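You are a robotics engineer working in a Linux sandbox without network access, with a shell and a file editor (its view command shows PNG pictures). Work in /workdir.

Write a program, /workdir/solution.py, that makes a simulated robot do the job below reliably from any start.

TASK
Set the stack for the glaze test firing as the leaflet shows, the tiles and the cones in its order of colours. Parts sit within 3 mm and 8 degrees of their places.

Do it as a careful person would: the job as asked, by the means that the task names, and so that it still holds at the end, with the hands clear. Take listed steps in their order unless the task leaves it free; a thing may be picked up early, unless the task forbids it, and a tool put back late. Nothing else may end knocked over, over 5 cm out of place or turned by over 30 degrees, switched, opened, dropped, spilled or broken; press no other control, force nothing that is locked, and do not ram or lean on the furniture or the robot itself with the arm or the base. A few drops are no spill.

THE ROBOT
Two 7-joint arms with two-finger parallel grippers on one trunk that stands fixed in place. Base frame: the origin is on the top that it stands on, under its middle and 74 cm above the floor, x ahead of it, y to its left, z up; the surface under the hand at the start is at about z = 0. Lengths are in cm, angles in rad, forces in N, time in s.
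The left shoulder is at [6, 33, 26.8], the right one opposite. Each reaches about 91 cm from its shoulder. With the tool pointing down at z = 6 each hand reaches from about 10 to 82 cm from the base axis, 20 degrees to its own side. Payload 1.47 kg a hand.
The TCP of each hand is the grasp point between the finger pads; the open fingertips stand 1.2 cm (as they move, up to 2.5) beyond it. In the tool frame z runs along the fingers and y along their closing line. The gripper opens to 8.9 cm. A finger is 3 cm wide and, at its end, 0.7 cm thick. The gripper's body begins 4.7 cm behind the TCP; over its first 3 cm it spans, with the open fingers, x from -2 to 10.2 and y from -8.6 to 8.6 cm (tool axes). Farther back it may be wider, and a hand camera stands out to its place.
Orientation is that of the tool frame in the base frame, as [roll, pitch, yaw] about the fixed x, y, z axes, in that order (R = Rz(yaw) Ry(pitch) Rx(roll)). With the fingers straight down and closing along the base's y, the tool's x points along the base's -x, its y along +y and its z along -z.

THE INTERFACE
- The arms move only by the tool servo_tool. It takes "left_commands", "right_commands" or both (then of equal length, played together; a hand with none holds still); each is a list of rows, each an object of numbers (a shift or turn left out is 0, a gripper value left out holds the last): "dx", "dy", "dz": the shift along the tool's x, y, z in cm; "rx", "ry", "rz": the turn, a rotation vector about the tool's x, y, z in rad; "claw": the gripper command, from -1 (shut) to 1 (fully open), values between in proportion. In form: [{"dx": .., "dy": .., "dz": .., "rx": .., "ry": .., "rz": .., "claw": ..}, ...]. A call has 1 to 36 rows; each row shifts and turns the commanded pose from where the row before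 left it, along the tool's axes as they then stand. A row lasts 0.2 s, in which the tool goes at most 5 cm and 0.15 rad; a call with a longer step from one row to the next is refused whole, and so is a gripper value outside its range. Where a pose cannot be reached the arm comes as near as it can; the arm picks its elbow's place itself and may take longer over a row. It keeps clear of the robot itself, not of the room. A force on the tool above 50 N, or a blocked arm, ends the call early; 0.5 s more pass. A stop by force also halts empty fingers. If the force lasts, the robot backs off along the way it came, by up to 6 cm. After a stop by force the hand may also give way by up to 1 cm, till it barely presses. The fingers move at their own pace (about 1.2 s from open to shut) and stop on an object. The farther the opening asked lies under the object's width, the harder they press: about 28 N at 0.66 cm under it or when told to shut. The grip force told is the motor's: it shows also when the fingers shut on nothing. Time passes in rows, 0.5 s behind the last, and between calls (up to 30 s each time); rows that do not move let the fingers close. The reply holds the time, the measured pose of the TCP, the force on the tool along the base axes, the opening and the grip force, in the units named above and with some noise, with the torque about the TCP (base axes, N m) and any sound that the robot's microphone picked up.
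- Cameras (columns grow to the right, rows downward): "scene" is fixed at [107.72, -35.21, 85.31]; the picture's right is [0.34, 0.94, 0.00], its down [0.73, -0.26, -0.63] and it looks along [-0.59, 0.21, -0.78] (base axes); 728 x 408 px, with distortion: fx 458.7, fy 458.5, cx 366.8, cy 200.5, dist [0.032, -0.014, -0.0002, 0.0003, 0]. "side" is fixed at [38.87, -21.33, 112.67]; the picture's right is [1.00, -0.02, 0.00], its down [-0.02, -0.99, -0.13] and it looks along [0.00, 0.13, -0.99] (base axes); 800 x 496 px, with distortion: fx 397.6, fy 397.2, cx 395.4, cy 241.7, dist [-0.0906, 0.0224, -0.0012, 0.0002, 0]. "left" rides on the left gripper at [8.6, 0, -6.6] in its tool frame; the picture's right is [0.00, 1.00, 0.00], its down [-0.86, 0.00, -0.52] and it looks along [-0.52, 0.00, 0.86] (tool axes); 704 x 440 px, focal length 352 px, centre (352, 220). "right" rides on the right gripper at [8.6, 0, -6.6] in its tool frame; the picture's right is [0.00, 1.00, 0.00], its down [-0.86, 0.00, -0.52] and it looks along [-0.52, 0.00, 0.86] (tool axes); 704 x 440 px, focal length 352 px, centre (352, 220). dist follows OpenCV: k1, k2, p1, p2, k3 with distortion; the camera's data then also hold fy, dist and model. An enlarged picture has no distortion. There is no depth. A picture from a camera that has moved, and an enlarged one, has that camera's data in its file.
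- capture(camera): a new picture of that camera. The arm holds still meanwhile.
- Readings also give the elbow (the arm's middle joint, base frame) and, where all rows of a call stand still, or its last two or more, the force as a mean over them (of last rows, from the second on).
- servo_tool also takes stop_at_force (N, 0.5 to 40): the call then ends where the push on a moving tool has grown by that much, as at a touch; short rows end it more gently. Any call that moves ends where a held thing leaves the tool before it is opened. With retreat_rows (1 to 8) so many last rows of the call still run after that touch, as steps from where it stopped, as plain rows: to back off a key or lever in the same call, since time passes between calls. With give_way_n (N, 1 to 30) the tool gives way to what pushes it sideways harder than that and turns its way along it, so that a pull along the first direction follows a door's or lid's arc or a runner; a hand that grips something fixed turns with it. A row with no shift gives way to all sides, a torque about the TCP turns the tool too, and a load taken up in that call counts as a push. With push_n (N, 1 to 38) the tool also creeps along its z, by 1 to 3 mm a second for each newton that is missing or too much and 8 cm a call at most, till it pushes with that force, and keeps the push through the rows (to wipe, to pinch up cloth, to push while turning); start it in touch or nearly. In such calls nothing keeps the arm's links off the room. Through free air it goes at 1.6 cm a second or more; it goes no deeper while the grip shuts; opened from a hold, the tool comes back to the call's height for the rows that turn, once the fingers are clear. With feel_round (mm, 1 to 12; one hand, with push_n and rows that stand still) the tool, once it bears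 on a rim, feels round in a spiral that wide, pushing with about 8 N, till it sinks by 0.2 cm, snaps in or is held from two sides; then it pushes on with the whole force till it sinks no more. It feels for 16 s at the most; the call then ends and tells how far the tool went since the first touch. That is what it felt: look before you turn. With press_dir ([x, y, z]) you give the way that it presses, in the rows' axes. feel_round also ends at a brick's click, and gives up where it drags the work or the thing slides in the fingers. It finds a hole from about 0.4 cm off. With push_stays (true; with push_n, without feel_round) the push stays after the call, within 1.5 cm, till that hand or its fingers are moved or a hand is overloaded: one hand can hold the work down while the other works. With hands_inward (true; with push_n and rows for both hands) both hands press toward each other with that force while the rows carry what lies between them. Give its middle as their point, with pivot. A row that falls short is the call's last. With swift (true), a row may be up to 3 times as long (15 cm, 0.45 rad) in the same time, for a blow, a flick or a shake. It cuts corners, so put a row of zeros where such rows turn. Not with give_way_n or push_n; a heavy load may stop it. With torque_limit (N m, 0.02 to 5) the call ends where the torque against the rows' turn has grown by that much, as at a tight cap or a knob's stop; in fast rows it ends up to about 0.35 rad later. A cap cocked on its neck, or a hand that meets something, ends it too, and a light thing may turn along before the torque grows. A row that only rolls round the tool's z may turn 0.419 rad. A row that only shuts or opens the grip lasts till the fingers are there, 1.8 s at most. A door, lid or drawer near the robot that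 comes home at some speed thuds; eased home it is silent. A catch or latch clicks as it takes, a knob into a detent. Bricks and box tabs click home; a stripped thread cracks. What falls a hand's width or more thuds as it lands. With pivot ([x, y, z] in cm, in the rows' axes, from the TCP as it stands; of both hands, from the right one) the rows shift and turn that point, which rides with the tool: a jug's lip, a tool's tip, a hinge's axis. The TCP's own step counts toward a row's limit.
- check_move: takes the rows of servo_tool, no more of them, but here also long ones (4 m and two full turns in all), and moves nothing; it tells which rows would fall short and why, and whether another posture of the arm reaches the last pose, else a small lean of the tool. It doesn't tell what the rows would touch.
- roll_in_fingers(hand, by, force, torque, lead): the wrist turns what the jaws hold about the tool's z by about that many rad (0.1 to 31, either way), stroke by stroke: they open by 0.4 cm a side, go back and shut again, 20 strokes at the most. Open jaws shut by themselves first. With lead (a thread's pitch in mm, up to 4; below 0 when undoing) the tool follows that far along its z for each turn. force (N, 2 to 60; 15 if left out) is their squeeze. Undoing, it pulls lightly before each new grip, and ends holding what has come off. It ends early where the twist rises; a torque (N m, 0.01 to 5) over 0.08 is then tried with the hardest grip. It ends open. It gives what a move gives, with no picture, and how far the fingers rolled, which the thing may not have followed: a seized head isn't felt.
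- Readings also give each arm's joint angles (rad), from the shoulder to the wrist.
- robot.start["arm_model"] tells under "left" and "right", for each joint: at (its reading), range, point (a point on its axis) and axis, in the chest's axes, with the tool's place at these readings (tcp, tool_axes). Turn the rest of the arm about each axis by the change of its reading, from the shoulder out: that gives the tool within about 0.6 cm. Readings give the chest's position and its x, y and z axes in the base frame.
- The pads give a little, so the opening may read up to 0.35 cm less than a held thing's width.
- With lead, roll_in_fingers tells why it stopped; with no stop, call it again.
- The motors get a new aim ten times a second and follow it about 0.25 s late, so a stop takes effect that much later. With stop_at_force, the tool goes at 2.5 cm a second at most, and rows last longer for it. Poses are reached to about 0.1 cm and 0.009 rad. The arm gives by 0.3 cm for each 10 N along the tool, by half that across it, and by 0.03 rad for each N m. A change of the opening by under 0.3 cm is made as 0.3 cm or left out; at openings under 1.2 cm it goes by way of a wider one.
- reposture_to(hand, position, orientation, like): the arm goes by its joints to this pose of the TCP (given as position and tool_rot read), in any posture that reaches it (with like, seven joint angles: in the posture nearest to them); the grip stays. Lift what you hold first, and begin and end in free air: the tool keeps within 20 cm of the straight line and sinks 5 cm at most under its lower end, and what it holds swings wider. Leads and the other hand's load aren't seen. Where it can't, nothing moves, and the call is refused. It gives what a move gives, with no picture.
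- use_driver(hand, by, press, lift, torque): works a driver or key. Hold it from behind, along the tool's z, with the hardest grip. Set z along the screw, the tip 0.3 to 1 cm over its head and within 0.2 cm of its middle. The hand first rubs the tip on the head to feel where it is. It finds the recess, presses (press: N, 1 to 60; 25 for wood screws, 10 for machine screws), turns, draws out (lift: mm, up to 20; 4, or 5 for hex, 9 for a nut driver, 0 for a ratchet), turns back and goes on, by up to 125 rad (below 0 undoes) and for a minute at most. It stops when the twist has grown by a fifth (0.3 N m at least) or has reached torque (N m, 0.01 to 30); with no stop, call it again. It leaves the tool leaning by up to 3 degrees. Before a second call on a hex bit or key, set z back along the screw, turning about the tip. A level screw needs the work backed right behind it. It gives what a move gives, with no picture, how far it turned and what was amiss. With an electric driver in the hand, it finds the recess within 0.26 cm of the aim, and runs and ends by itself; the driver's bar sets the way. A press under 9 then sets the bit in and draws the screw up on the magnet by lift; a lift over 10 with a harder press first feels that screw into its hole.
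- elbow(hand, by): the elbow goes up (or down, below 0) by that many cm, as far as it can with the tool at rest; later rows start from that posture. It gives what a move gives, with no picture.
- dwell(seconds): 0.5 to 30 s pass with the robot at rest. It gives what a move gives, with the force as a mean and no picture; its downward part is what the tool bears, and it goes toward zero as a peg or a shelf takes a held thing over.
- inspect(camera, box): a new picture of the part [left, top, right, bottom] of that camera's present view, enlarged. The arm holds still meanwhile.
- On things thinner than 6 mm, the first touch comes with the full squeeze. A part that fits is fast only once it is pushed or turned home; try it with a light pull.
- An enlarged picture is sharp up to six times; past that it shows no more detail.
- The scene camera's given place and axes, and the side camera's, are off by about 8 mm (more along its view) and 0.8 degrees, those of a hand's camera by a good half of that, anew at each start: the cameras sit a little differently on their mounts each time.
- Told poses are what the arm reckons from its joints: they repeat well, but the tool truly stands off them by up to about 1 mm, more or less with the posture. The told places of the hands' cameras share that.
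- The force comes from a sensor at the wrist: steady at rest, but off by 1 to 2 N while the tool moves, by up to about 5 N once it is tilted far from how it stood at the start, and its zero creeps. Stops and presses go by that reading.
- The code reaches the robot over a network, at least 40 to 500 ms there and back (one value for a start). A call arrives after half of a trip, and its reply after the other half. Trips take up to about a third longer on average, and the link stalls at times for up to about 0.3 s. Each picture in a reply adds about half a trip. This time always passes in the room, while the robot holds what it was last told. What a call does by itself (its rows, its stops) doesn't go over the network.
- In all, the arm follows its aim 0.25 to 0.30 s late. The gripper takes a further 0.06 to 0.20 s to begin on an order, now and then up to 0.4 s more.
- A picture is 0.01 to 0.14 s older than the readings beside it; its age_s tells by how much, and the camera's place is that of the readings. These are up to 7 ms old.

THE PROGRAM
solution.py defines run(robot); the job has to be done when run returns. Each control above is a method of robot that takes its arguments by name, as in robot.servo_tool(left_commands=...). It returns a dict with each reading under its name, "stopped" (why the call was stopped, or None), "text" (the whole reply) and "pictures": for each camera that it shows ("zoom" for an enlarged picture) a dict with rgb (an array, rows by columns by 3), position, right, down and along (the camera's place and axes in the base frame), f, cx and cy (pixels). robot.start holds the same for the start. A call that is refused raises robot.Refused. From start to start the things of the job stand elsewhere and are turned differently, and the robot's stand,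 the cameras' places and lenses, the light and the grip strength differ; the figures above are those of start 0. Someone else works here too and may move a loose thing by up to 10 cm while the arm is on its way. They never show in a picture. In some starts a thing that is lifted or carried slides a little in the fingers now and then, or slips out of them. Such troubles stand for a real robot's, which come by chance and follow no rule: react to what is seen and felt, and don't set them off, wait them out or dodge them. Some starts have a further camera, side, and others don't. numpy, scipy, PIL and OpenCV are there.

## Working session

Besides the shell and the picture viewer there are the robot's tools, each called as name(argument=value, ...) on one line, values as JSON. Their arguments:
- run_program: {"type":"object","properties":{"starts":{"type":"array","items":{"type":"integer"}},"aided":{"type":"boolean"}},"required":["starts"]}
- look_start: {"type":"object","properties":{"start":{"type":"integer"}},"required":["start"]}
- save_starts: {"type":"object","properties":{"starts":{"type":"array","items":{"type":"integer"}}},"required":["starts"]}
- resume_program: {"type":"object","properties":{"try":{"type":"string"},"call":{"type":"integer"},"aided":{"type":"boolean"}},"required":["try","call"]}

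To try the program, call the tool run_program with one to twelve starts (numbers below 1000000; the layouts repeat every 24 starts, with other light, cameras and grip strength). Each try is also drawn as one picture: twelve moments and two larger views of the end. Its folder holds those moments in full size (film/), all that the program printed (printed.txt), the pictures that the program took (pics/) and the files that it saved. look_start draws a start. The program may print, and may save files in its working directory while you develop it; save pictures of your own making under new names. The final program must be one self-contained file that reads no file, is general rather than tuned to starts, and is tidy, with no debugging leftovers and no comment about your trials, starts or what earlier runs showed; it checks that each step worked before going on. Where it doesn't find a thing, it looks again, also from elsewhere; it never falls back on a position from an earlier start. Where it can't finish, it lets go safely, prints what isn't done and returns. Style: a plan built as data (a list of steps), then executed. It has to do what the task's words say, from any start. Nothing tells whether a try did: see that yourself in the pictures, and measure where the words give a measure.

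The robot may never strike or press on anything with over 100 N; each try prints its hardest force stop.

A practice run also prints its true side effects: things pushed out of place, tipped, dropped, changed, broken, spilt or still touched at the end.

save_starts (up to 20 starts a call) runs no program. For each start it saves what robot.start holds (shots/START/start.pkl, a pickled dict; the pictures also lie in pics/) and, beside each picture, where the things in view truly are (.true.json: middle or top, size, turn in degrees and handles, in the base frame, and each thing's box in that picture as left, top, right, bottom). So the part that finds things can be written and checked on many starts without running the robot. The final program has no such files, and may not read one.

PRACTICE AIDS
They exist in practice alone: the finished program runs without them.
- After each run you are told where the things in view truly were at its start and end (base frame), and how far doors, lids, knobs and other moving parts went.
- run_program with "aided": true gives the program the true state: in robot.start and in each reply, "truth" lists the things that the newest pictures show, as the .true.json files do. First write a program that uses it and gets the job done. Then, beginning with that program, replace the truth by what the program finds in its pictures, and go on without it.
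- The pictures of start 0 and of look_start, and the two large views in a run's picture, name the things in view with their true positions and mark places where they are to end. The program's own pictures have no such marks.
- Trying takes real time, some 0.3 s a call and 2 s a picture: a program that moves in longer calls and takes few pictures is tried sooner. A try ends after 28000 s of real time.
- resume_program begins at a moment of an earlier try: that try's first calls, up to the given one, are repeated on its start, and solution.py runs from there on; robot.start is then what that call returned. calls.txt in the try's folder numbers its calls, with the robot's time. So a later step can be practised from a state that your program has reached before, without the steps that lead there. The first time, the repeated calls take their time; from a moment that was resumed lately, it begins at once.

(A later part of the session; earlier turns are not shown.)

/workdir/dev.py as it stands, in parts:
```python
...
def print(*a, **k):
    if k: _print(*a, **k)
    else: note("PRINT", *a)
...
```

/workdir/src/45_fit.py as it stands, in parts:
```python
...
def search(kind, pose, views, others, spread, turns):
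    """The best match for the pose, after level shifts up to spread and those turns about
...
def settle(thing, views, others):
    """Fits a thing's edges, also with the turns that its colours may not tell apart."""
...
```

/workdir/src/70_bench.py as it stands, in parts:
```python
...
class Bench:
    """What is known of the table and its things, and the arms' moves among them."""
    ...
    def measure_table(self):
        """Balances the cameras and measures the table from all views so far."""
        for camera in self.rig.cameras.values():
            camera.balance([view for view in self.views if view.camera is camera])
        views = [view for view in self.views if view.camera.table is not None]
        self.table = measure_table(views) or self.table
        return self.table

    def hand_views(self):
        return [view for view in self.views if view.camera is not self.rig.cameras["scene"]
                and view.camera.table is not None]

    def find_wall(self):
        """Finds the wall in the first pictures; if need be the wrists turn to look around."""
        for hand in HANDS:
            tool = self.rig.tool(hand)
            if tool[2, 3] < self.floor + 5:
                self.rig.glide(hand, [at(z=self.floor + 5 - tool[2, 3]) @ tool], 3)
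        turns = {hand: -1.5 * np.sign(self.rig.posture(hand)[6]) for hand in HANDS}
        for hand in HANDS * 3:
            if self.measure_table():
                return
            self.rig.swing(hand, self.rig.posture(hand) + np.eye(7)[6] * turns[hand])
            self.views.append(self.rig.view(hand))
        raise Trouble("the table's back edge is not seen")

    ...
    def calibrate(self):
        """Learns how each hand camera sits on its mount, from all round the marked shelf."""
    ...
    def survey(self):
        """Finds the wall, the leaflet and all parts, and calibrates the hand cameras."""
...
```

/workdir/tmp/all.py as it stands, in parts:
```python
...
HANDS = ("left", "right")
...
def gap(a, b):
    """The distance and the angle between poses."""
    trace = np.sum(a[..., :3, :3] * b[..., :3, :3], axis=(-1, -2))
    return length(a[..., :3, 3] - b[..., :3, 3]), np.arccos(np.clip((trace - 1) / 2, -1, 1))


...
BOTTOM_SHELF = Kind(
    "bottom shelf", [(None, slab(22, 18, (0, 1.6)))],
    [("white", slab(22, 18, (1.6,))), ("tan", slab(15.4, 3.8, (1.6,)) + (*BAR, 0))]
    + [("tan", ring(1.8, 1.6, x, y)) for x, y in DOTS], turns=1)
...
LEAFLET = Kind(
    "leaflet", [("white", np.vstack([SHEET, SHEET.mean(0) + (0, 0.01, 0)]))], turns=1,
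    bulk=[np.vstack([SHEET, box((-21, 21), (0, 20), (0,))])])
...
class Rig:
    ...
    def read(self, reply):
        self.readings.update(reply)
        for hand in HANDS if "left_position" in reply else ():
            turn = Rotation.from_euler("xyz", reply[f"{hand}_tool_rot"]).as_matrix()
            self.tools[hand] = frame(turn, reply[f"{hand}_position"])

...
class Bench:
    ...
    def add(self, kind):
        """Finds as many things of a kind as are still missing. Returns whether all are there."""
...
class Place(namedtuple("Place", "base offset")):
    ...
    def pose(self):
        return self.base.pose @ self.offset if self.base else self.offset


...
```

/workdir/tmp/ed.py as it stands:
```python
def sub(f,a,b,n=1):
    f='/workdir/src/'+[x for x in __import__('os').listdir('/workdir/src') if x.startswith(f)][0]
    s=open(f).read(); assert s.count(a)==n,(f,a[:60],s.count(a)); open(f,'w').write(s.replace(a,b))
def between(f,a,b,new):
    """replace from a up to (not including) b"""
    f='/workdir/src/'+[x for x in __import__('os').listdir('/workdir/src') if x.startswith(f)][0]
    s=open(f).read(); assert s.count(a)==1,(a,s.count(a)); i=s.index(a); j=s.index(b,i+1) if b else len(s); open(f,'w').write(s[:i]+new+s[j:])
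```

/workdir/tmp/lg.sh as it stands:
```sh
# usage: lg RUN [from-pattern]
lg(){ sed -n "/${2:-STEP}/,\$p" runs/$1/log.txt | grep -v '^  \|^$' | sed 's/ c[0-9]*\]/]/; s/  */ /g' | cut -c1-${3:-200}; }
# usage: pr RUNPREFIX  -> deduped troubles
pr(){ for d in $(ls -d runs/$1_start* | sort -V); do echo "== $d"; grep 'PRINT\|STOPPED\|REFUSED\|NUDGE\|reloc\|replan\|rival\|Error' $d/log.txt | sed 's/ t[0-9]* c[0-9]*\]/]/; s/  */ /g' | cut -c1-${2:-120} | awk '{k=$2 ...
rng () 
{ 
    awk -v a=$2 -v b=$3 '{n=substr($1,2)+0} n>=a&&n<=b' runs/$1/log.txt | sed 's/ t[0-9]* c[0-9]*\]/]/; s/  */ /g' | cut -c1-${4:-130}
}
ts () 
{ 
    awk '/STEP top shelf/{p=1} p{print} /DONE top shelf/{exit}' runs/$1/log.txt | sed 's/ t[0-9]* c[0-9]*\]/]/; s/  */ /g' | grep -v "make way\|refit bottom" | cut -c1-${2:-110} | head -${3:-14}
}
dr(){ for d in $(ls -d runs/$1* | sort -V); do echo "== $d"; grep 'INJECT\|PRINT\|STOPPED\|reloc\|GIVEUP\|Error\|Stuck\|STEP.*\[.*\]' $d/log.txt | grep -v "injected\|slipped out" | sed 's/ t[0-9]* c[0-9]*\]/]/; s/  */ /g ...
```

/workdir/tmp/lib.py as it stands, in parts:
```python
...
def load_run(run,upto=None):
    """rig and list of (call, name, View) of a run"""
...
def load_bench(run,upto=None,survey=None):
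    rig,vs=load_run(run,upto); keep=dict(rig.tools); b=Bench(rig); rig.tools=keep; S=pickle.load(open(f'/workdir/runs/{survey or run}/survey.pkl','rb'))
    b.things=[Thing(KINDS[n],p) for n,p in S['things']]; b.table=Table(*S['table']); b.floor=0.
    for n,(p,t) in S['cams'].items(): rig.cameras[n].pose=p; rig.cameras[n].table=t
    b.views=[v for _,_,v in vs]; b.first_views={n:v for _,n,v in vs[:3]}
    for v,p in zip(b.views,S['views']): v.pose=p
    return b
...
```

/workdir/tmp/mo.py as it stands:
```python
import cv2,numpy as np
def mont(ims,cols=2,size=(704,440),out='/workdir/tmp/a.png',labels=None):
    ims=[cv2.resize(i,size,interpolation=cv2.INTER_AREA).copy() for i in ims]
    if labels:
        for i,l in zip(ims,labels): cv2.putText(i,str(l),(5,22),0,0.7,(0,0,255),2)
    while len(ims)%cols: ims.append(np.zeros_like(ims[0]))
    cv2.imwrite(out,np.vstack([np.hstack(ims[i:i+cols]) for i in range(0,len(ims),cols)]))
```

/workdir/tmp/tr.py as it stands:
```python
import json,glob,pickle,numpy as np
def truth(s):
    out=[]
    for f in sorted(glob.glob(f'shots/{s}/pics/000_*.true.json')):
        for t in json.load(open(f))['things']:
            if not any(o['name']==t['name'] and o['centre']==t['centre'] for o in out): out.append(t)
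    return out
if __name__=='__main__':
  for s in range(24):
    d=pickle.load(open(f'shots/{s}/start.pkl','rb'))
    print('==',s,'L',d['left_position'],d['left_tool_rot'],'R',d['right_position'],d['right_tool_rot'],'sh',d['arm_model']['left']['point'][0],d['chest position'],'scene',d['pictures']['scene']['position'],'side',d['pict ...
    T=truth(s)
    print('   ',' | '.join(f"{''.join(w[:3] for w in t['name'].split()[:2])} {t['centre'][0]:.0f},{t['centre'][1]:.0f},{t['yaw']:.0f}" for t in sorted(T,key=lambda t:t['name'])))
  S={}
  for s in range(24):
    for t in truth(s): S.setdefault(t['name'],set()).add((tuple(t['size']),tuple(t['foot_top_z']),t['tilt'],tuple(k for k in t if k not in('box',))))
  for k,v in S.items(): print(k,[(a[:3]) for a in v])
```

```bash
cd /workdir/tmp && python - <<'E'
from ed import *
sub('70','''        for camera in self.rig.cameras.values():
            camera.calibrated = True
''','''        for hand in HANDS:
            self.rig.cameras[hand].calibrated = True
''')
s=open('lib.py').read()
s=s.replace("rig.cameras[n].pose=p; rig.cameras[n].table=t","rig.cameras[n].pose=p; rig.cameras[n].table=t; rig.cameras[n].calibrated=True")
open('lib.py','w').write(s)
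E
cat > t103.py <<'E'
from lib import *
import lib,re
LOG=[]
lib.note=lambda *a: LOG.append(a)
for run in sys.argv[1:]:
    s=int(run.split('start')[1]);t0=time.time();LOG.clear()
    L=open(f'/workdir/runs/{run}/log.txt').read()
    n=int(re.search(r'\[(\d+) [^\]]*\] add leaflet',L)[1]); m=re.search(r'\[(\d+) [^\]]*\] calibrated (\d+)',L)
    rig,vs=load_run(run,int(m[1]) if m else n); b=Bench(rig); b.views=[v for c,_,v in vs if c<=n]; b.measure_table()
    ok=b.add(LEAFLET),b.add(BOTTOM_SHELF); out=[[x[2] for x in l[2]] for l in LOG if l[0]=='   ']
    if m and all(ok):
        first=[t.pose.copy() for t in b.things]
        close=[v for c,_,v in vs][-int(m[2]):]
        b.make_way=lambda *a: None; it=iter(close); b.look_at=lambda *a: next(it,None)
        b.calibrate(); settle(b.things[0],b.hand_views(),b.things)
        S=pickle.load(open(f'/workdir/runs/{run}/survey.pkl','rb'))
        out+=['sup',round(LOG[-1][2].share,2),'first',[np.round(gap(p,q),2).tolist() for p,(_,q) in zip(first,S['things'])],'end',[np.round(gap(t.pose,q),3).tolist() for t,(_,q) in zip(b.things,S['things'])],'cam',max(round(float(gap(rig.cameras[h].pose,S['cams'][h][0])[0]),3) for h in HANDS)]
    print(run,ok,*out,round(time.time()-t0),flush=True)
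E
export OMP_NUM_THREADS=1
python t103.py 028_start104 028_start119 028_start110 027_start75 026_start64 026_start66 022_start39 021_start8 025_start60 028_start114 028_start103 028_start105 028_start91 028_start95 028_start109 028_start115 028_start117 026_start65 026_start63 > a.txt 2>&1 &
python t103.py 019_start12 019_start16 019_start19 018_start16 018_start17 018_start12 016_start8 016_start4 021_start30 025_start49 028_start106 025_start52 025_start57 026_start71 027_start86 021_start39 022_start41 018_start23 018_start22 > b.txt 2>&1; wait; cat a.txt b.txt
```

```text
028_start104 (True, True) [1.37, 1.37] [1.33] 6
028_start119 (True, True) [1.47, 1.47, 1.45] [1.52] sup 0.96 first [[0.07, 0.0], [0.05, 0.0]] end [[0.012, 0.001], [0.009, 0.001]] cam 0.023 10
028_start110 (True, True) [1.26] [1.26] sup 0.96 first [[0.01, 0.0], [0.05, 0.0]] end [[0.0, 0.0], [0.0, 0.0]] cam 0.0 10
027_start75 (True, True) [1.54, 1.52] [1.44] sup 0.96 first [[0.03, 0.0], [0.07, 0.0]] end [[0.012, 0.001], [0.001, 0.0]] cam 0.019 9
026_start64 (True, True) [1.36] [1.46] sup 0.96 first [[0.09, 0.0], [0.03, 0.0]] end [[0.03, 0.0], [0.007, 0.0]] cam 0.013 8
026_start66 (True, True) [1.4, 1.38, 1.37] [1.38] sup 0.94 first [[0.07, 0.0], [0.09, 0.0]] end [[0.0, 0.0], [0.0, 0.0]] cam 0.0 10
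022_start39 (True, True) [1.45, 1.37] [1.42] sup 0.94 first [[0.09, 0.0], [0.02, 0.0]] end [[0.013, 0.0], [0.005, 0.0]] cam 0.01 10
021_start8 (True, True) [1.31, 1.3] [1.17] sup 0.94 first [[0.1, 0.0], [0.04, 0.0]] end [[0.023, 0.0], [0.011, 0.0]] cam 0.015 9
025_start60 (True, True) [1.38, 1.36] [1.43, 1.27] sup 0.95 first [[0.04, 0.0], [0.08, 0.0]] end [[0.0, 0.0], [0.0, 0.0]] cam 0.0 8
028_start114 (True, True) [1.27, 1.21] [1.42] sup 0.95 first [[0.08, 0.0], [0.01, 0.0]] end [[0.0, 0.0], [0.0, 0.0]] cam 0.0 10
028_start103 (True, True) [1.55, 1.55] [1.48] sup 0.94 first [[0.11, 0.0], [0.11, 0.0]] end [[0.0, 0.0], [0.0, 0.0]] cam 0.0 8
028_start105 (True, True) [1.43, 1.43] [1.63, 1.2] sup 0.95 first [[0.12, 0.0], [0.06, 0.0]] end [[0.001, 0.0], [0.0, 0.0]] cam 0.0 10
028_start91 (True, True) [1.41, 1.4] [1.53] sup 0.95 first [[0.06, 0.0], [0.03, 0.0]] end [[0.0, 0.0], [0.0, 0.0]] cam 0.0 6
028_start95 (True, True) [1.64, 1.63] [1.66] sup 0.95 first [[0.02, 0.0], [0.02, 0.0]] end [[0.0, 0.0], [0.0, 0.0]] cam 0.0 7
028_start109 (True, True) [1.58] [1.63] sup 0.95 first [[0.04, 0.0], [0.02, 0.0]] end [[0.0, 0.0], [0.0, 0.0]] cam 0.0 7
028_start115 (True, True) [1.37, 1.3] [1.56] sup 0.94 first [[0.04, 0.0], [0.01, 0.0]] end [[0.0, 0.0], [0.0, 0.0]] cam 0.0 9
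028_start117 (True, True) [1.59, 1.58] [1.54] sup 0.95 first [[0.05, 0.0], [0.04, 0.0]] end [[0.0, 0.0], [0.0, 0.0]] cam 0.0 8
026_start65 (True, True) [1.4, 1.38] [1.44] sup 0.96 first [[0.13, 0.0], [0.11, 0.0]] end [[0.0, 0.0], [0.0, 0.0]] cam 0.0 8
026_start63 (True, True) [1.43, 1.41] [1.44] sup 0.95 first [[0.1, 0.0], [0.1, 0.0]] end [[0.001, 0.0], [0.0, 0.0]] cam 0.0 8
019_start12 (True, True) [1.59, 1.59] [1.47] sup 0.95 first [[0.1, 0.0], [0.03, 0.0]] end [[0.02, 0.0], [0.006, 0.0]] cam 0.005 10
019_start16 (True, True) [1.36, 1.34, 1.34] [1.32] sup 0.95 first [[0.11, 0.0], [0.1, 0.0]] end [[0.006, 0.001], [0.013, 0.0]] cam 0.026 8
019_start19 (True, True) [1.36, 1.35] [1.47] sup 0.94 first [[0.03, 0.0], [0.02, 0.0]] end [[0.004, 0.0], [0.005, 0.0]] cam 0.007 10
018_start16 (True, True) [1.36, 1.35, 1.34] [1.32] sup 0.95 first [[0.1, 0.0], [0.12, 0.0]] end [[0.014, 0.0], [0.012, 0.0]] cam 0.041 9
018_start17 (True, True) [1.32, 1.31] [1.47] sup 0.95 first [[0.08, 0.0], [0.19, 0.0]] end [[0.0, 0.0], [0.0, 0.0]] cam 0.0 9
018_start12 (True, True) [1.58, 1.56] [1.47] sup 0.95 first [[0.07, 0.0], [0.01, 0.0]] end [[0.029, 0.001], [0.012, 0.001]] cam 0.038 8
016_start8 (True, True) [1.32, 1.32] [1.34, 1.02, 1.11] sup 0.95 first [[0.07, 0.0], [0.11, 0.0]] end [[0.0, 0.0], [0.0, 0.0]] cam 0.0 10
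016_start4 (True, True) [1.34] [1.44] sup 0.96 first [[0.05, 0.0], [0.03, 0.0]] end [[0.0, 0.0], [0.0, 0.0]] cam 0.0 10
Traceback (most recent call last):
  File "/workdir/tmp/t103.py", line 16, in <module>
    S=pickle.load(open(f'/workdir/runs/{run}/survey.pkl','rb'))
                  ~~~~^^^^^^^^^^^^^^^^^^^^^^^^^^^^^^^^^^^^^^^^
FileNotFoundError: [Errno 2] No such file or directory: '/workdir/runs/021_start30/survey.pkl'
```

```bash
cd /workdir && cat src/80_handler.py
```

```text
# ------------------------------------------------------------- picking up and setting down

TOUCH = 4.0             # N; a guarded move ends at this force
HOVER = 1.0             # the last look is taken this far above where a part first touches
EMPTY_JAWS = 0.3        # jaws that stand closer than this hold nothing
SMALL_TURNS = [-0.15, 0, 0.15]
SLIDES = (0, 0.6, 1.2, 2.0, 2.8, 3.6)       # a load is sought this much lower in the fingers
# Where a part that sits on a rim is tried next: along the camera's view, and across it.
HOPS = [(0, 0), (0.2, 0), (-0.2, 0), (0.1, 0.2), (-0.1, -0.2), (0.4, 0), (-0.4, 0),
        (-0.1, 0.2), (0.1, -0.2), (0.6, 0), (-0.6, 0)]


class Place(namedtuple("Place", "base offset")):
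    """Where a part is to stand: in the axes of the thing under it, or else on the table."""

    @property
    def pose(self):
        return self.base.pose @ self.offset if self.base else self.offset


class Lost(Trouble):
    """A thing is not where it was thought to be."""

    def __init__(self, thing, message):
        super().__init__(f"the {thing.kind.name} {message}")
        self.thing = thing


class Gauge:
    """Measures things from close by: on the table, in the stack and in the fingers."""

    def __init__(self, bench):
        self.bench, self.rig = bench, bench.rig
        self.looks = {}     # how the thing in each hand last showed to that hand's camera

    def track(self, thing, views):
        """Measures a loose thing again; if it fits badly, also looks round about.

        If its edges show badly but its colours tell that it is still there, its pose is kept.
        """
        others = self.bench.others(thing)
        turns = [0] if stands_round(thing) or thing.kind.turns == 3 else SMALL_TURNS
        score, found = search(thing.kind, thing.pose, views, others, 1.5, turns)
        unmoved = Thing(thing.kind, thing.pose)
        support, found = max(((settle(trial, views, others), trial) for trial in (found, unmoved)),
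                             key=lambda result: result[0].share)
        note("  track", thing.kind.name, round(score, 2), round(support.share, 2), support.count, (found.pose - thing.pose)[:2, 3].round(2), off(found))  #D
        if support.share < 0.6 or gap(found.pose, thing.pose)[0] > 0.8:
            area = self.bench.table.area(0.5, thing.middle, 13)
            stand = at(*-thing.middle[:2]) @ thing.pose
            for rival in find(thing.kind, [stand], views, others, area):
                better = settle(rival, views, others)
                note("  rival", round(better.share, 2), better.count, (rival.pose - thing.pose)[:2, 3].round(2), off(rival))  #D
                if better.share > support.share + 0.05:
                    score, found, support = 1, rival, better
        if score > 0.2 and support.share > 0.4:
            thing.pose = aligned(thing.kind, found.pose, thing.pose)
        elif score < 0.4 or gap(found.pose, thing.pose)[0] > 0.8:
            raise Lost(thing, "is not where it was")

    def refit(self, thing, views):
        """The support for a thing that is known to a few millimetres, and the change in its pose."""
        results, others = [], self.bench.others(thing)
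        for shift in (0, -0.25, 0.25) if thing.kind in (SETTER, PLAQUE) else (0,):
            trial = Thing(thing.kind, thing.pose @ at(shift))
            support = fit_one(trial, views, others, on_table(trial, 0.2, 0.05), (0.4, 0.2, 0.15))
            results.append((support.share - 0.04 * abs(shift), support, trial.pose))
        _, support, pose = max(results, key=lambda result: result[0])
        note("  refit", thing.kind.name, round(support.share, 2), support.count, (pose - thing.pose)[:2, 3].round(2), off(Thing(thing.kind, pose)))  #D
        return support, pose @ inverse(thing.pose) if support.share > 0.3 else np.eye(4)

    def anchor(self, thing, views):
        """Moves the whole stack to where these views show the shelf that a thing is on.

        That takes up the error of the arm's reckoning, so that it cancels between two things.
        """
        while thing.kind not in (BOTTOM_SHELF, TOP_SHELF):
            thing = thing.place.base
        support, change = self.refit(thing, views)
        self.bench.shift(self.bench.of_kind(BOTTOM_SHELF)[0], change)
        return support

    def measure(self, thing, views):
        """Measures a thing after all that is under it, down to its shelf. Returns its support.

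        A prop with its extension is measured as one, by the extension, which shows better.
        """
        if thing.kind in (BOTTOM_SHELF, TOP_SHELF):
            return self.anchor(thing, views)
        foot = thing.place.base if thing.kind is EXTENSION and thing.place else thing
        head = [foot, *self.bench.riders(foot)][-1] if foot.kind is PROP else foot
        if foot.place:
            self.measure(foot.place.base, views)
        support, change = self.refit(head, views)
        self.bench.shift(foot, change)
        foot.pose = at(*(head.pose - foot.pose)[:2, 3]) @ foot.pose
        return support

    def look_round(self, things, sides):
        """Measures things against each other in views from so many sides. Returns their supports."""
        yaws = yaw_of(things[0].pose) + np.pi / 4 + np.arange(sides) * 2 * np.pi / sides
        views = list(filter(None, (self.bench.look_at(things, (24, 36), yaw=yaw) for yaw in yaws)))
        for view in views:
            view.screens = view.bare
        if things[0].kind is BOTTOM_SHELF:
            self.anchor(things[0], views)
        rest = {rider: inverse(rider.place.base.pose) @ rider.pose
                for rider in self.bench.riders(things[0]) if rider not in things}
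        freedoms = {view: freedom(ARM_SPREAD) for view in views}
        for thing in things:
            sagging = freedom((0.6, 0.6, 0.4, 0.04, 0.04, 0.06))
            freedoms[thing] = on_table(thing, 0.2, 0.05) if thing in self.bench.things else sagging
            if thing.kind is TOP_SHELF and not self.bench.riders(thing):
                self.find_shelf(thing, views, freedoms[thing])
        supports = fit(things, views, self.bench.things, freedoms, (0.4, 0.3, 0.15, 0.15))
        for rider, offset in rest.items():
            rider.pose = rider.place.base.pose @ offset
        note("  round", len(views), [(t.kind.name[:3], round(s.share, 2), s.count) for t, s in supports.items()], off(things[0]), off(things[-1]))  #D
        return supports

    def find_shelf(self, shelf, views, spread):
        """Fits the top shelf, both from where it should be and from where its colours gather."""
        others = self.bench.others(shelf)

        def share(trial):
            return fit_one(trial, views, others, spread, (1.2, 0.8, 0.5, 0.3, 0.15)).share

        found = search(TOP_SHELF, shelf.pose, views, others, max(SLIDES), SMALL_TURNS)[1]
        shelf.pose = max(Thing(TOP_SHELF, shelf.pose), found, key=share).pose

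    def watch(self, hand, bases):
        """Measures the shelf that a hand holds, and any base for it, with the other hand's camera."""
        for sides in (2 + len(bases), 4):
            (held,) = self.rig.carried([hand])
            if self.look_round([*bases, held], sides)[held].share > 0.6:
                self.rig.loads[hand].pose = inverse(self.rig.tool(hand)) @ held.pose
                return

    def open_view(self, hand):
        """A view in which what the hands hold hides nothing."""
        view = self.rig.view(hand)
        view.screens = view.bare
        return view

    def memorise(self, hand, view, along):
        """Notes how a load shows to its hand's camera. It may be off that far along the jaws."""
        load, (seen,) = self.rig.loads[hand], self.rig.carried([hand])
        level = inverse(load.pose) @ self.plumb(hand)
        spreads = freedom((along, 0.15, 0.02, 0.01, 0, 0.02), level)
        fit_one(seen, [view], self.bench.things, spreads, (0.3, 0.15, 0.15))
        d = inverse(self.rig.tool(hand)) @ seen.pose @ inverse(load.pose)  #D
        note("  memorise", d[:3, 3].round(2), rotation_vector(d[:3, :3]).round(3), off(seen))  #D
        load.pose = inverse(self.rig.tool(hand)) @ seen.pose
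        self.looks[hand] = as_seen(seen, view, self.bench.things)

    def plumb(self, hand):
        """The tool's axes, turned about the jaws' line until z points down."""
        tool = self.rig.tool(hand)
        return frame(spin(1, -np.arctan2(tool[2, 0], -tool[2, 2])))

    def look(self, hand, afresh=False):
        """Takes a view with a hand's camera, and measures in it how far the load has slid."""
        view, load, (held,) = self.open_view(hand), self.rig.loads[hand], self.rig.carried([hand])
        tool, plumb = self.rig.tool(hand), self.plumb(hand)
        sliding = freedom((0.1, 0.05, 0.8, 0.01, 0.02, 0.02), inverse(load.pose) @ plumb)
        trials = [(0, 0 * sliding, (0.15,))]
        trials += [(drop, sliding, (0.8, 0.5, 0.3, 0.15, 0.15)) for drop in SLIDES]
        results = []
        for drop, spread, reaches in trials:
            seen = Thing(self.looks[hand], tool @ plumb @ at(z=drop) @ inverse(plumb) @ load.pose)
            share, count = fit_one(seen, [view], self.bench.things, spread, reaches)
            prior = -0.02 * drop if spread.any() else 0.015 + 1.5 / (count + 5)
            results.append((share + prior, seen.pose))
        held.pose = max(results, key=lambda result: result[0])[1]
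        d = inverse(tool) @ held.pose @ inverse(load.pose)  #D
        note("  in hand", [round(r[0], 2) for r in results], d[:3, 3].round(2), rotation_vector(d[:3, :3]).round(3), off(held))  #D
        load.pose = inverse(tool) @ held.pose
        if afresh:
            self.memorise(hand, view, 0.08)
        view.screens = self.rig.screens()
        return view


class Handler:
    """Picks parts up and sets them down, guided by the hand cameras."""

    def __init__(self, bench):
        self.bench, self.rig, self.gauge = bench, bench.rig, Gauge(bench)

    def reach(self, hand, poses, pace=1.5, guard=None):
        """Moves the tool through the poses, and checks that it gets there."""
        for _ in range(3):
            stopped = self.rig.glide(hand, poses, pace, guard)
            if stopped:
                raise Trouble(f"the {hand} hand was stopped: {stopped}")
            if self.rig.on_aim(hand):
                return
            poses = poses[-1:]
        distance, angle = gap(self.rig.tool(hand), poses[-1])
        if distance > 0.4 or angle > 0.05:
            raise Trouble(f"the {hand} hand falls short")

    def withdraw(self, hand):
        """Takes a hand that is among the things back to where it has room."""
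        space, tool = self.bench.space_now(hand), self.rig.tool(hand)
        if space.hand_room(tool[None])[0] < TRAVEL_ROOM - 0.5:
            ways = np.array([[at(z=up * n) @ tool @ at(z=-back * n) for n in range(1, 7)]
                             for up, back in ((1.3, 0), (0, 1.3), (0.9, 0.9))])
            self.rig.glide(hand, max(ways, key=lambda way: space.hand_room(way).sum()), 1.0)

    def check_hold(self, hand):
        """Makes sure that a load is still there; after a stop, the jaws first get time to shut."""
        load = self.rig.loads[hand]
        if self.rig.readings.get("stopped"):
            self.rig.jaws(hand, 0)
        if self.rig.width(hand) < EMPTY_JAWS:
            self.let_go(hand, FULL_OPENING / 2)
            raise Lost(load, "has slipped out of the fingers")

    def grasp(self, thing, leg):
        """Goes to a thing and grips it.

        Returns how far it stood off the planned station, or None if that has to be planned anew.
        """
        hand, station, planned = leg.hand, leg.station, thing.pose
        self.rig.jaws(hand, station.opening)
        self.bench.go(leg)
        stages = (station.empty[-2:0:-1], 1.5, None), (station.empty[:1], 0.3, TOUCH + 2)
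        for poses, pace, guard in stages:
            if not thing.place:
                self.gauge.track(thing, [self.rig.view(hand)])
            elif thing.kind is not TOP_SHELF:
                self.gauge.anchor(thing, [self.rig.view(hand)])
            shift = thing.pose @ inverse(planned)
            distance, angle = gap(thing.pose, planned)
            room = self.bench.space_now(hand).hand_room(shift @ station.empty).min()
            if distance > 1.5 or angle > 0.2 or room < -0.05:
                note("  replan", distance, angle, room)  #D
                self.reach(hand, [station.empty[-1]])
                return None
            self.reach(hand, shift @ poses, pace, guard)
        miss = (inverse(self.rig.tool(hand)) @ shift @ station.empty[0])[:3, 3]
        self.rig.jaws(hand, 0)
        note("  gripped", self.rig.width(hand), self.rig.readings[hand + "_finger_force"], miss.round(2), self.rig.readings[hand + "_contact_force"])  #D
        if not -0.45 < self.rig.width(hand) - station.grip.width < (4 if station.grip.wedge else 0.3):
            self.rig.jaws(hand, station.opening)
            self.reach(hand, shift @ station.empty[1:])
            raise Lost(thing, "is not gripped as planned")
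        self.bench.things.remove(thing)
        thing.pose, thing.place = at(miss[0], 0, miss[2]) @ inverse(station.grip.tool), None
        self.rig.loads[hand] = thing
        if thing.kind is not TOP_SHELF:
            self.gauge.memorise(hand, self.gauge.open_view(hand), 0.2 if station.grip.askew else 0.02)
        return shift

    def pick(self, thing, leg):
        """Goes to a thing, grips it and lifts it, unless that has to be planned anew."""
        shift = self.grasp(thing, leg)
        if shift is not None:
            self.reach(leg.hand, shift @ leg.station.loaded[1:], 0.8)
            self.check_hold(leg.hand)

    def nudge(self, thing, leg, place):
        """Grips a thing that stands nearly at its place and shifts it there, with what stands on it."""
        riders = {rider: inverse(thing.pose) @ rider.pose for rider in self.bench.riders(thing)}
        if self.grasp(thing, leg) is None:
            return
        tool = self.rig.tool(leg.hand)
        pose = tool @ thing.pose
        wanted = at(*place.pose[:2, 3], pose[2, 3], yaw_of(aligned(thing.kind, place.pose, pose)))
        goal = wanted @ inverse(at(*pose[:3, 3], yaw_of(pose))) @ tool
        if thing.kind is TOP_SHELF:
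            self.rig.glide(leg.hand, at(z=2 * HOVER) @ [tool, goal], 0.2)
        self.rig.glide(leg.hand, [at(z=0.05) @ goal], 0.1, 2 * TOUCH)
        self.release(leg, place)
        for rider, offset in riders.items():
            rider.pose = thing.pose @ offset

    def hover(self, leg, place, target):
        """Brings a load to just above its place; target() gives the tool's pose there."""
        hand, station, views = leg.hand, leg.station, []
        for n in range(4):
            if self.rig.loads[hand].kind is not TOP_SHELF:
                views.append(self.gauge.look(hand, afresh=not n))
                if place.base and doubtful(self.gauge.measure(place.base, views)):
                    raise Lost(place.base, "is not where it was")
            elif not n:
                self.gauge.watch(hand, [place.base])
                self.bench.clear_for(hand, station)
                space = self.bench.space(hand, station.opening, None, self.bench.things)
                if space.hand_room(target(0) @ inverse(station.empty[0]) @ station.empty).min() < -0.05:
                    raise Trouble("the shelf has shifted in the fingers")
            miss = ((target() - self.rig.tool(hand)) @ self.rig.loads[hand].pose)[:2, 3]
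            note("  hover", n, miss.round(2))  #D
            if n and length(miss) < 0.15:
                return
            way = [] if n else list(target(0) @ inverse(station.loaded[0]) @ station.loaded[-2:0:-1])
            stopped = self.rig.glide(hand, way + [at(z=HOVER) @ target()], 1.0, 2 * TOUCH)
            self.check_hold(hand)
            if stopped:
                self.reach(hand, [at(z=HOVER) @ self.rig.tool(hand)])

    def put(self, leg, place):
        """Carries the load along a leg, sets it down at a place and lets go."""
        hand, load = leg.hand, self.rig.loads[leg.hand]
        planned, sink = leg.station.loaded[0] @ load.pose, SINKS.get(load.kind, 0) * bool(place.base)

        def target(height=sink):
            return at(z=height) @ aligned(load.kind, place.pose, planned) @ inverse(load.pose)

        self.bench.go(leg)
        self.check_hold(hand)
        self.hover(leg, place, target)
        across = at(yaw=np.arctan2(-target(0)[0, 1], target(0)[1, 1]))
        for hop in HOPS if sink else HOPS[:1]:
            aside = at(*across[:2, :2] @ hop)
            self.rig.glide(hand, aside @ [target(sink + 0.4), target(-0.35)], 0.12, TOUCH)
            high = (self.rig.tool(hand) @ load.pose - place.pose)[2, 3]
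            note("  down", hop, round(high, 2), bool(self.rig.readings["stopped"]), self.rig.readings[hand + "_contact_force"])  #D
            self.check_hold(hand)
            if high < 0.5 or not place.base:
                break
            self.reach(hand, [aside @ target(max(sink, high) + 0.4)], 0.3)
        else:
            raise Trouble(f"the {load.kind.name} does not go down")
        if sink and place.base.kind is not PROP:
            self.drag_back(hand, place)
        self.release(leg, place)

    def drag_back(self, hand, place):
        """Draws a light base that has given way back to its own place, by the part set into it."""
        for _ in range(3):
            self.gauge.measure(place.base, [self.rig.view(hand)])
            miss = (place.base.place.pose @ place.offset - place.pose)[:2, 3]
            note("  drag", miss.round(2))  #D
            goal = at(*miss) @ self.rig.tool(hand)
            if length(miss) < 0.11 or self.rig.glide(hand, [goal], 0.1, 2 * TOUCH):
                return
            self.bench.shift(place.base, at(*miss / 2))

    def release(self, leg, place):
        """Lets go of a load that stands at the height of its place, and takes the hand away."""
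        hand, station = leg.hand, leg.station
        load = self.rig.loads[hand]
        self.let_go(hand, station.opening)
        pose, rest = aligned(load.kind, load.pose, place.pose), frame(place.pose[:3, :3])
        load.pose = at(*pose[:2, 3], place.pose[2, 3], yaw_of(pose @ inverse(rest))) @ rest
        load.place = place if place.base else None
        self.reach(hand, self.rig.tool(hand) @ inverse(station.empty[0]) @ station.empty[1:], 1.0)

    def let_go(self, hand, opening):
        load = self.rig.loads[hand]
        load.pose = self.rig.tool(hand) @ load.pose
        self.rig.loads[hand] = None
        self.bench.things.append(load)
        self.rig.jaws(hand, opening)

    def lower(self, hand):
        """Lowers a load just where it is, until something bears it, and lets go."""
        tool = self.rig.tool(hand)
        self.rig.glide(hand, [at(z=-tool[2, 3]) @ tool], 0.4, TOUCH)
        self.let_go(hand, min(self.rig.width(hand) + PLAY, FULL_OPENING))

    def hand_over(self, leg, station):
        """Brings the shelf to where the other hand takes it at its station."""
        giver, taker = leg.hand, other_hand(leg.hand)
        shelf = self.rig.loads[giver]
        self.bench.go(leg)
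        self.reach(giver, leg.station.loaded[-2::-1])
        self.check_hold(giver)
        self.gauge.watch(giver, [])
        planned = station.loaded[0] @ inverse(station.grip.tool)
        pose = aligned(TOP_SHELF, self.rig.tool(giver) @ shelf.pose, planned)
        shift = pose @ inverse(planned)
        self.rig.jaws(taker, station.opening + 1)
        self.bench.travel(taker, [station.empty_posture])
        self.reach(taker, shift @ station.empty[-2:0:-1])
        self.reach(taker, [shift @ station.empty[0]], 0.4, TOUCH + 2)
        self.rig.jaws(taker, 0)
        note("  both", self.rig.width(taker), self.rig.readings[taker + "_contact_force"])  #D
        if abs(self.rig.width(taker) - station.grip.width) > 0.4:
            self.rig.jaws(taker, station.opening + 1)
            self.reach(taker, shift @ station.empty[1:])
            raise Trouble("the other hand did not get hold of the shelf")
        shelf.pose = inverse(self.rig.tool(taker)) @ pose
        self.rig.loads[giver], self.rig.loads[taker] = None, shelf
        self.rig.jaws(giver, station.opening + 1)
        self.reach(giver, self.rig.tool(giver) @ inverse(leg.station.empty[0]) @ leg.station.empty[1:])


def doubtful(support):
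    """Whether enough of a thing's edges are in view to tell that they are not where they should be."""
    return support.count > 30 and support.share < 0.3
```

```bash
cd /workdir && . tmp/lg.sh; tail -3 runs/021_start30/log.txt | cut -c1-200; rng 028_start114 268 296 200; cat tmp/t38.py; grep -h "track top" runs/02[5-8]*/log.txt | awk '{print $7,$8,$9}' | sort -k2 -n | head -30
```

```text
    raise Trouble(f"the robot refused: {refusal}") from refusal
<run_path>.Trouble: the robot refused: box must be a list of 4 entries

[268] refit bottom shelf 0.91 1376 [ 0.06 -0.01] ERR[0.05 0. 0. ] 0.4
[268] round 4 [('bot', 0.95, 1370), ('set', 0.79, 345), ('blu', 0.8, 473), ('gre', 0.84, 478), ('red', 0.82, 466), ('pro', 0.82, 124), ('pro', 0.84, 127), ('pro', 0.79, 95), ('ext', 0.92, 344), ('ext'
[268] CHECK [('set', 0.09), ('blu', 0.04), ('gre', 0.03), ('red', 0.06), ('pro', 0.13), ('pro', 0.08), ('pro', 0.04), ('ext', 0.08), ('ext', 0.04), ('ext', 0.05)]
[268] STEP top shelf right 16 direct
[272] track top shelf 0.5 0.64 139 [-0.08 0.03] ERR[-0.03 0.05 -0.05] -0.4
[274] track top shelf 0.31 0.47 123 [-1.09 0.09] ERR[-1.13 0.14 -0.05] -0.6
[274] top shelf [(74.0, 12.0, 0.74)]
[274] rival 0.45 136 [-3.95 2.56] ERR[-3.99 2.61 -0.05] 89.6
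[274] replan 1.1833581094052519 0.0060123891816599 -0.4257654022771732
[276] STEP top shelf right 13 direct
[280] track top shelf 0.49 0.63 136 [ 1.09 -0.06] ERR[-0.04 0.08 -0.05] -0.3
[280] top shelf [(75.0, 12.0, 1.06)]
[280] rival 0.54 152 [-0.99 2.35] ERR[-2.11 2.49 -0.05] 89.7
[282] track top shelf 0.3 0.52 122 [-0.93 0.02] ERR[-0.97 0.1 -0.05] -1.2
[282] top shelf [(73.0, 9.0, 0.84)]
[282] rival 0.53 120 [-2.99 0.19] ERR[-3.03 0.27 -0.05] -1.0
[284] gripped 3.08 27.9 [ 0.08 -0.07 -0.05] [-1.6, -1.9, 7.7]
[286] handover [64.412 8.348 20.651]
[286] make way left 1
[293] round 2 [('top', 0.89, 426)] ERR[-0.07 0.02 -0.04] 0.0 ERR[-0.07 0.02 -0.04] 0.0
from lib import *
run=sys.argv[1]; calls=list(map(int,sys.argv[2:]))
b=load_bench(run,max(calls)); _,vs=load_run(run,max(calls)); ims=[]
for (n,cam,_),v in zip(vs,b.views):
    if n in calls: ims+=[v.rgb[...,::-1],classes(v)]
mont(ims,2,(528,330))
0.31 0.47 123
0.3 0.52 122
0.5 0.6 128
0.54 0.6 128
0.72 0.6 330
0.74 0.62 331
0.49 0.63 136
0.5 0.64 139
0.34 0.66 112
0.86 0.67 361
0.76 0.7 335
0.78 0.71 333
0.32 0.72 126
0.67 0.72 153
0.68 0.73 152
0.77 0.73 331
0.85 0.73 361
0.51 0.74 139
0.67 0.74 179
0.81 0.74 335
0.78 0.75 314
0.48 0.76 135
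0.5 0.76 136
0.58 0.76 184
0.86 0.76 307
0.73 0.77 280
0.74 0.77 266
0.77 0.77 267
0.8 0.77 331
0.79 0.78 260
```

```bash
cd /workdir/tmp && OMP_NUM_THREADS=1 python t38.py 028_start114 272 274 280 282
```

```text
(no output)
```

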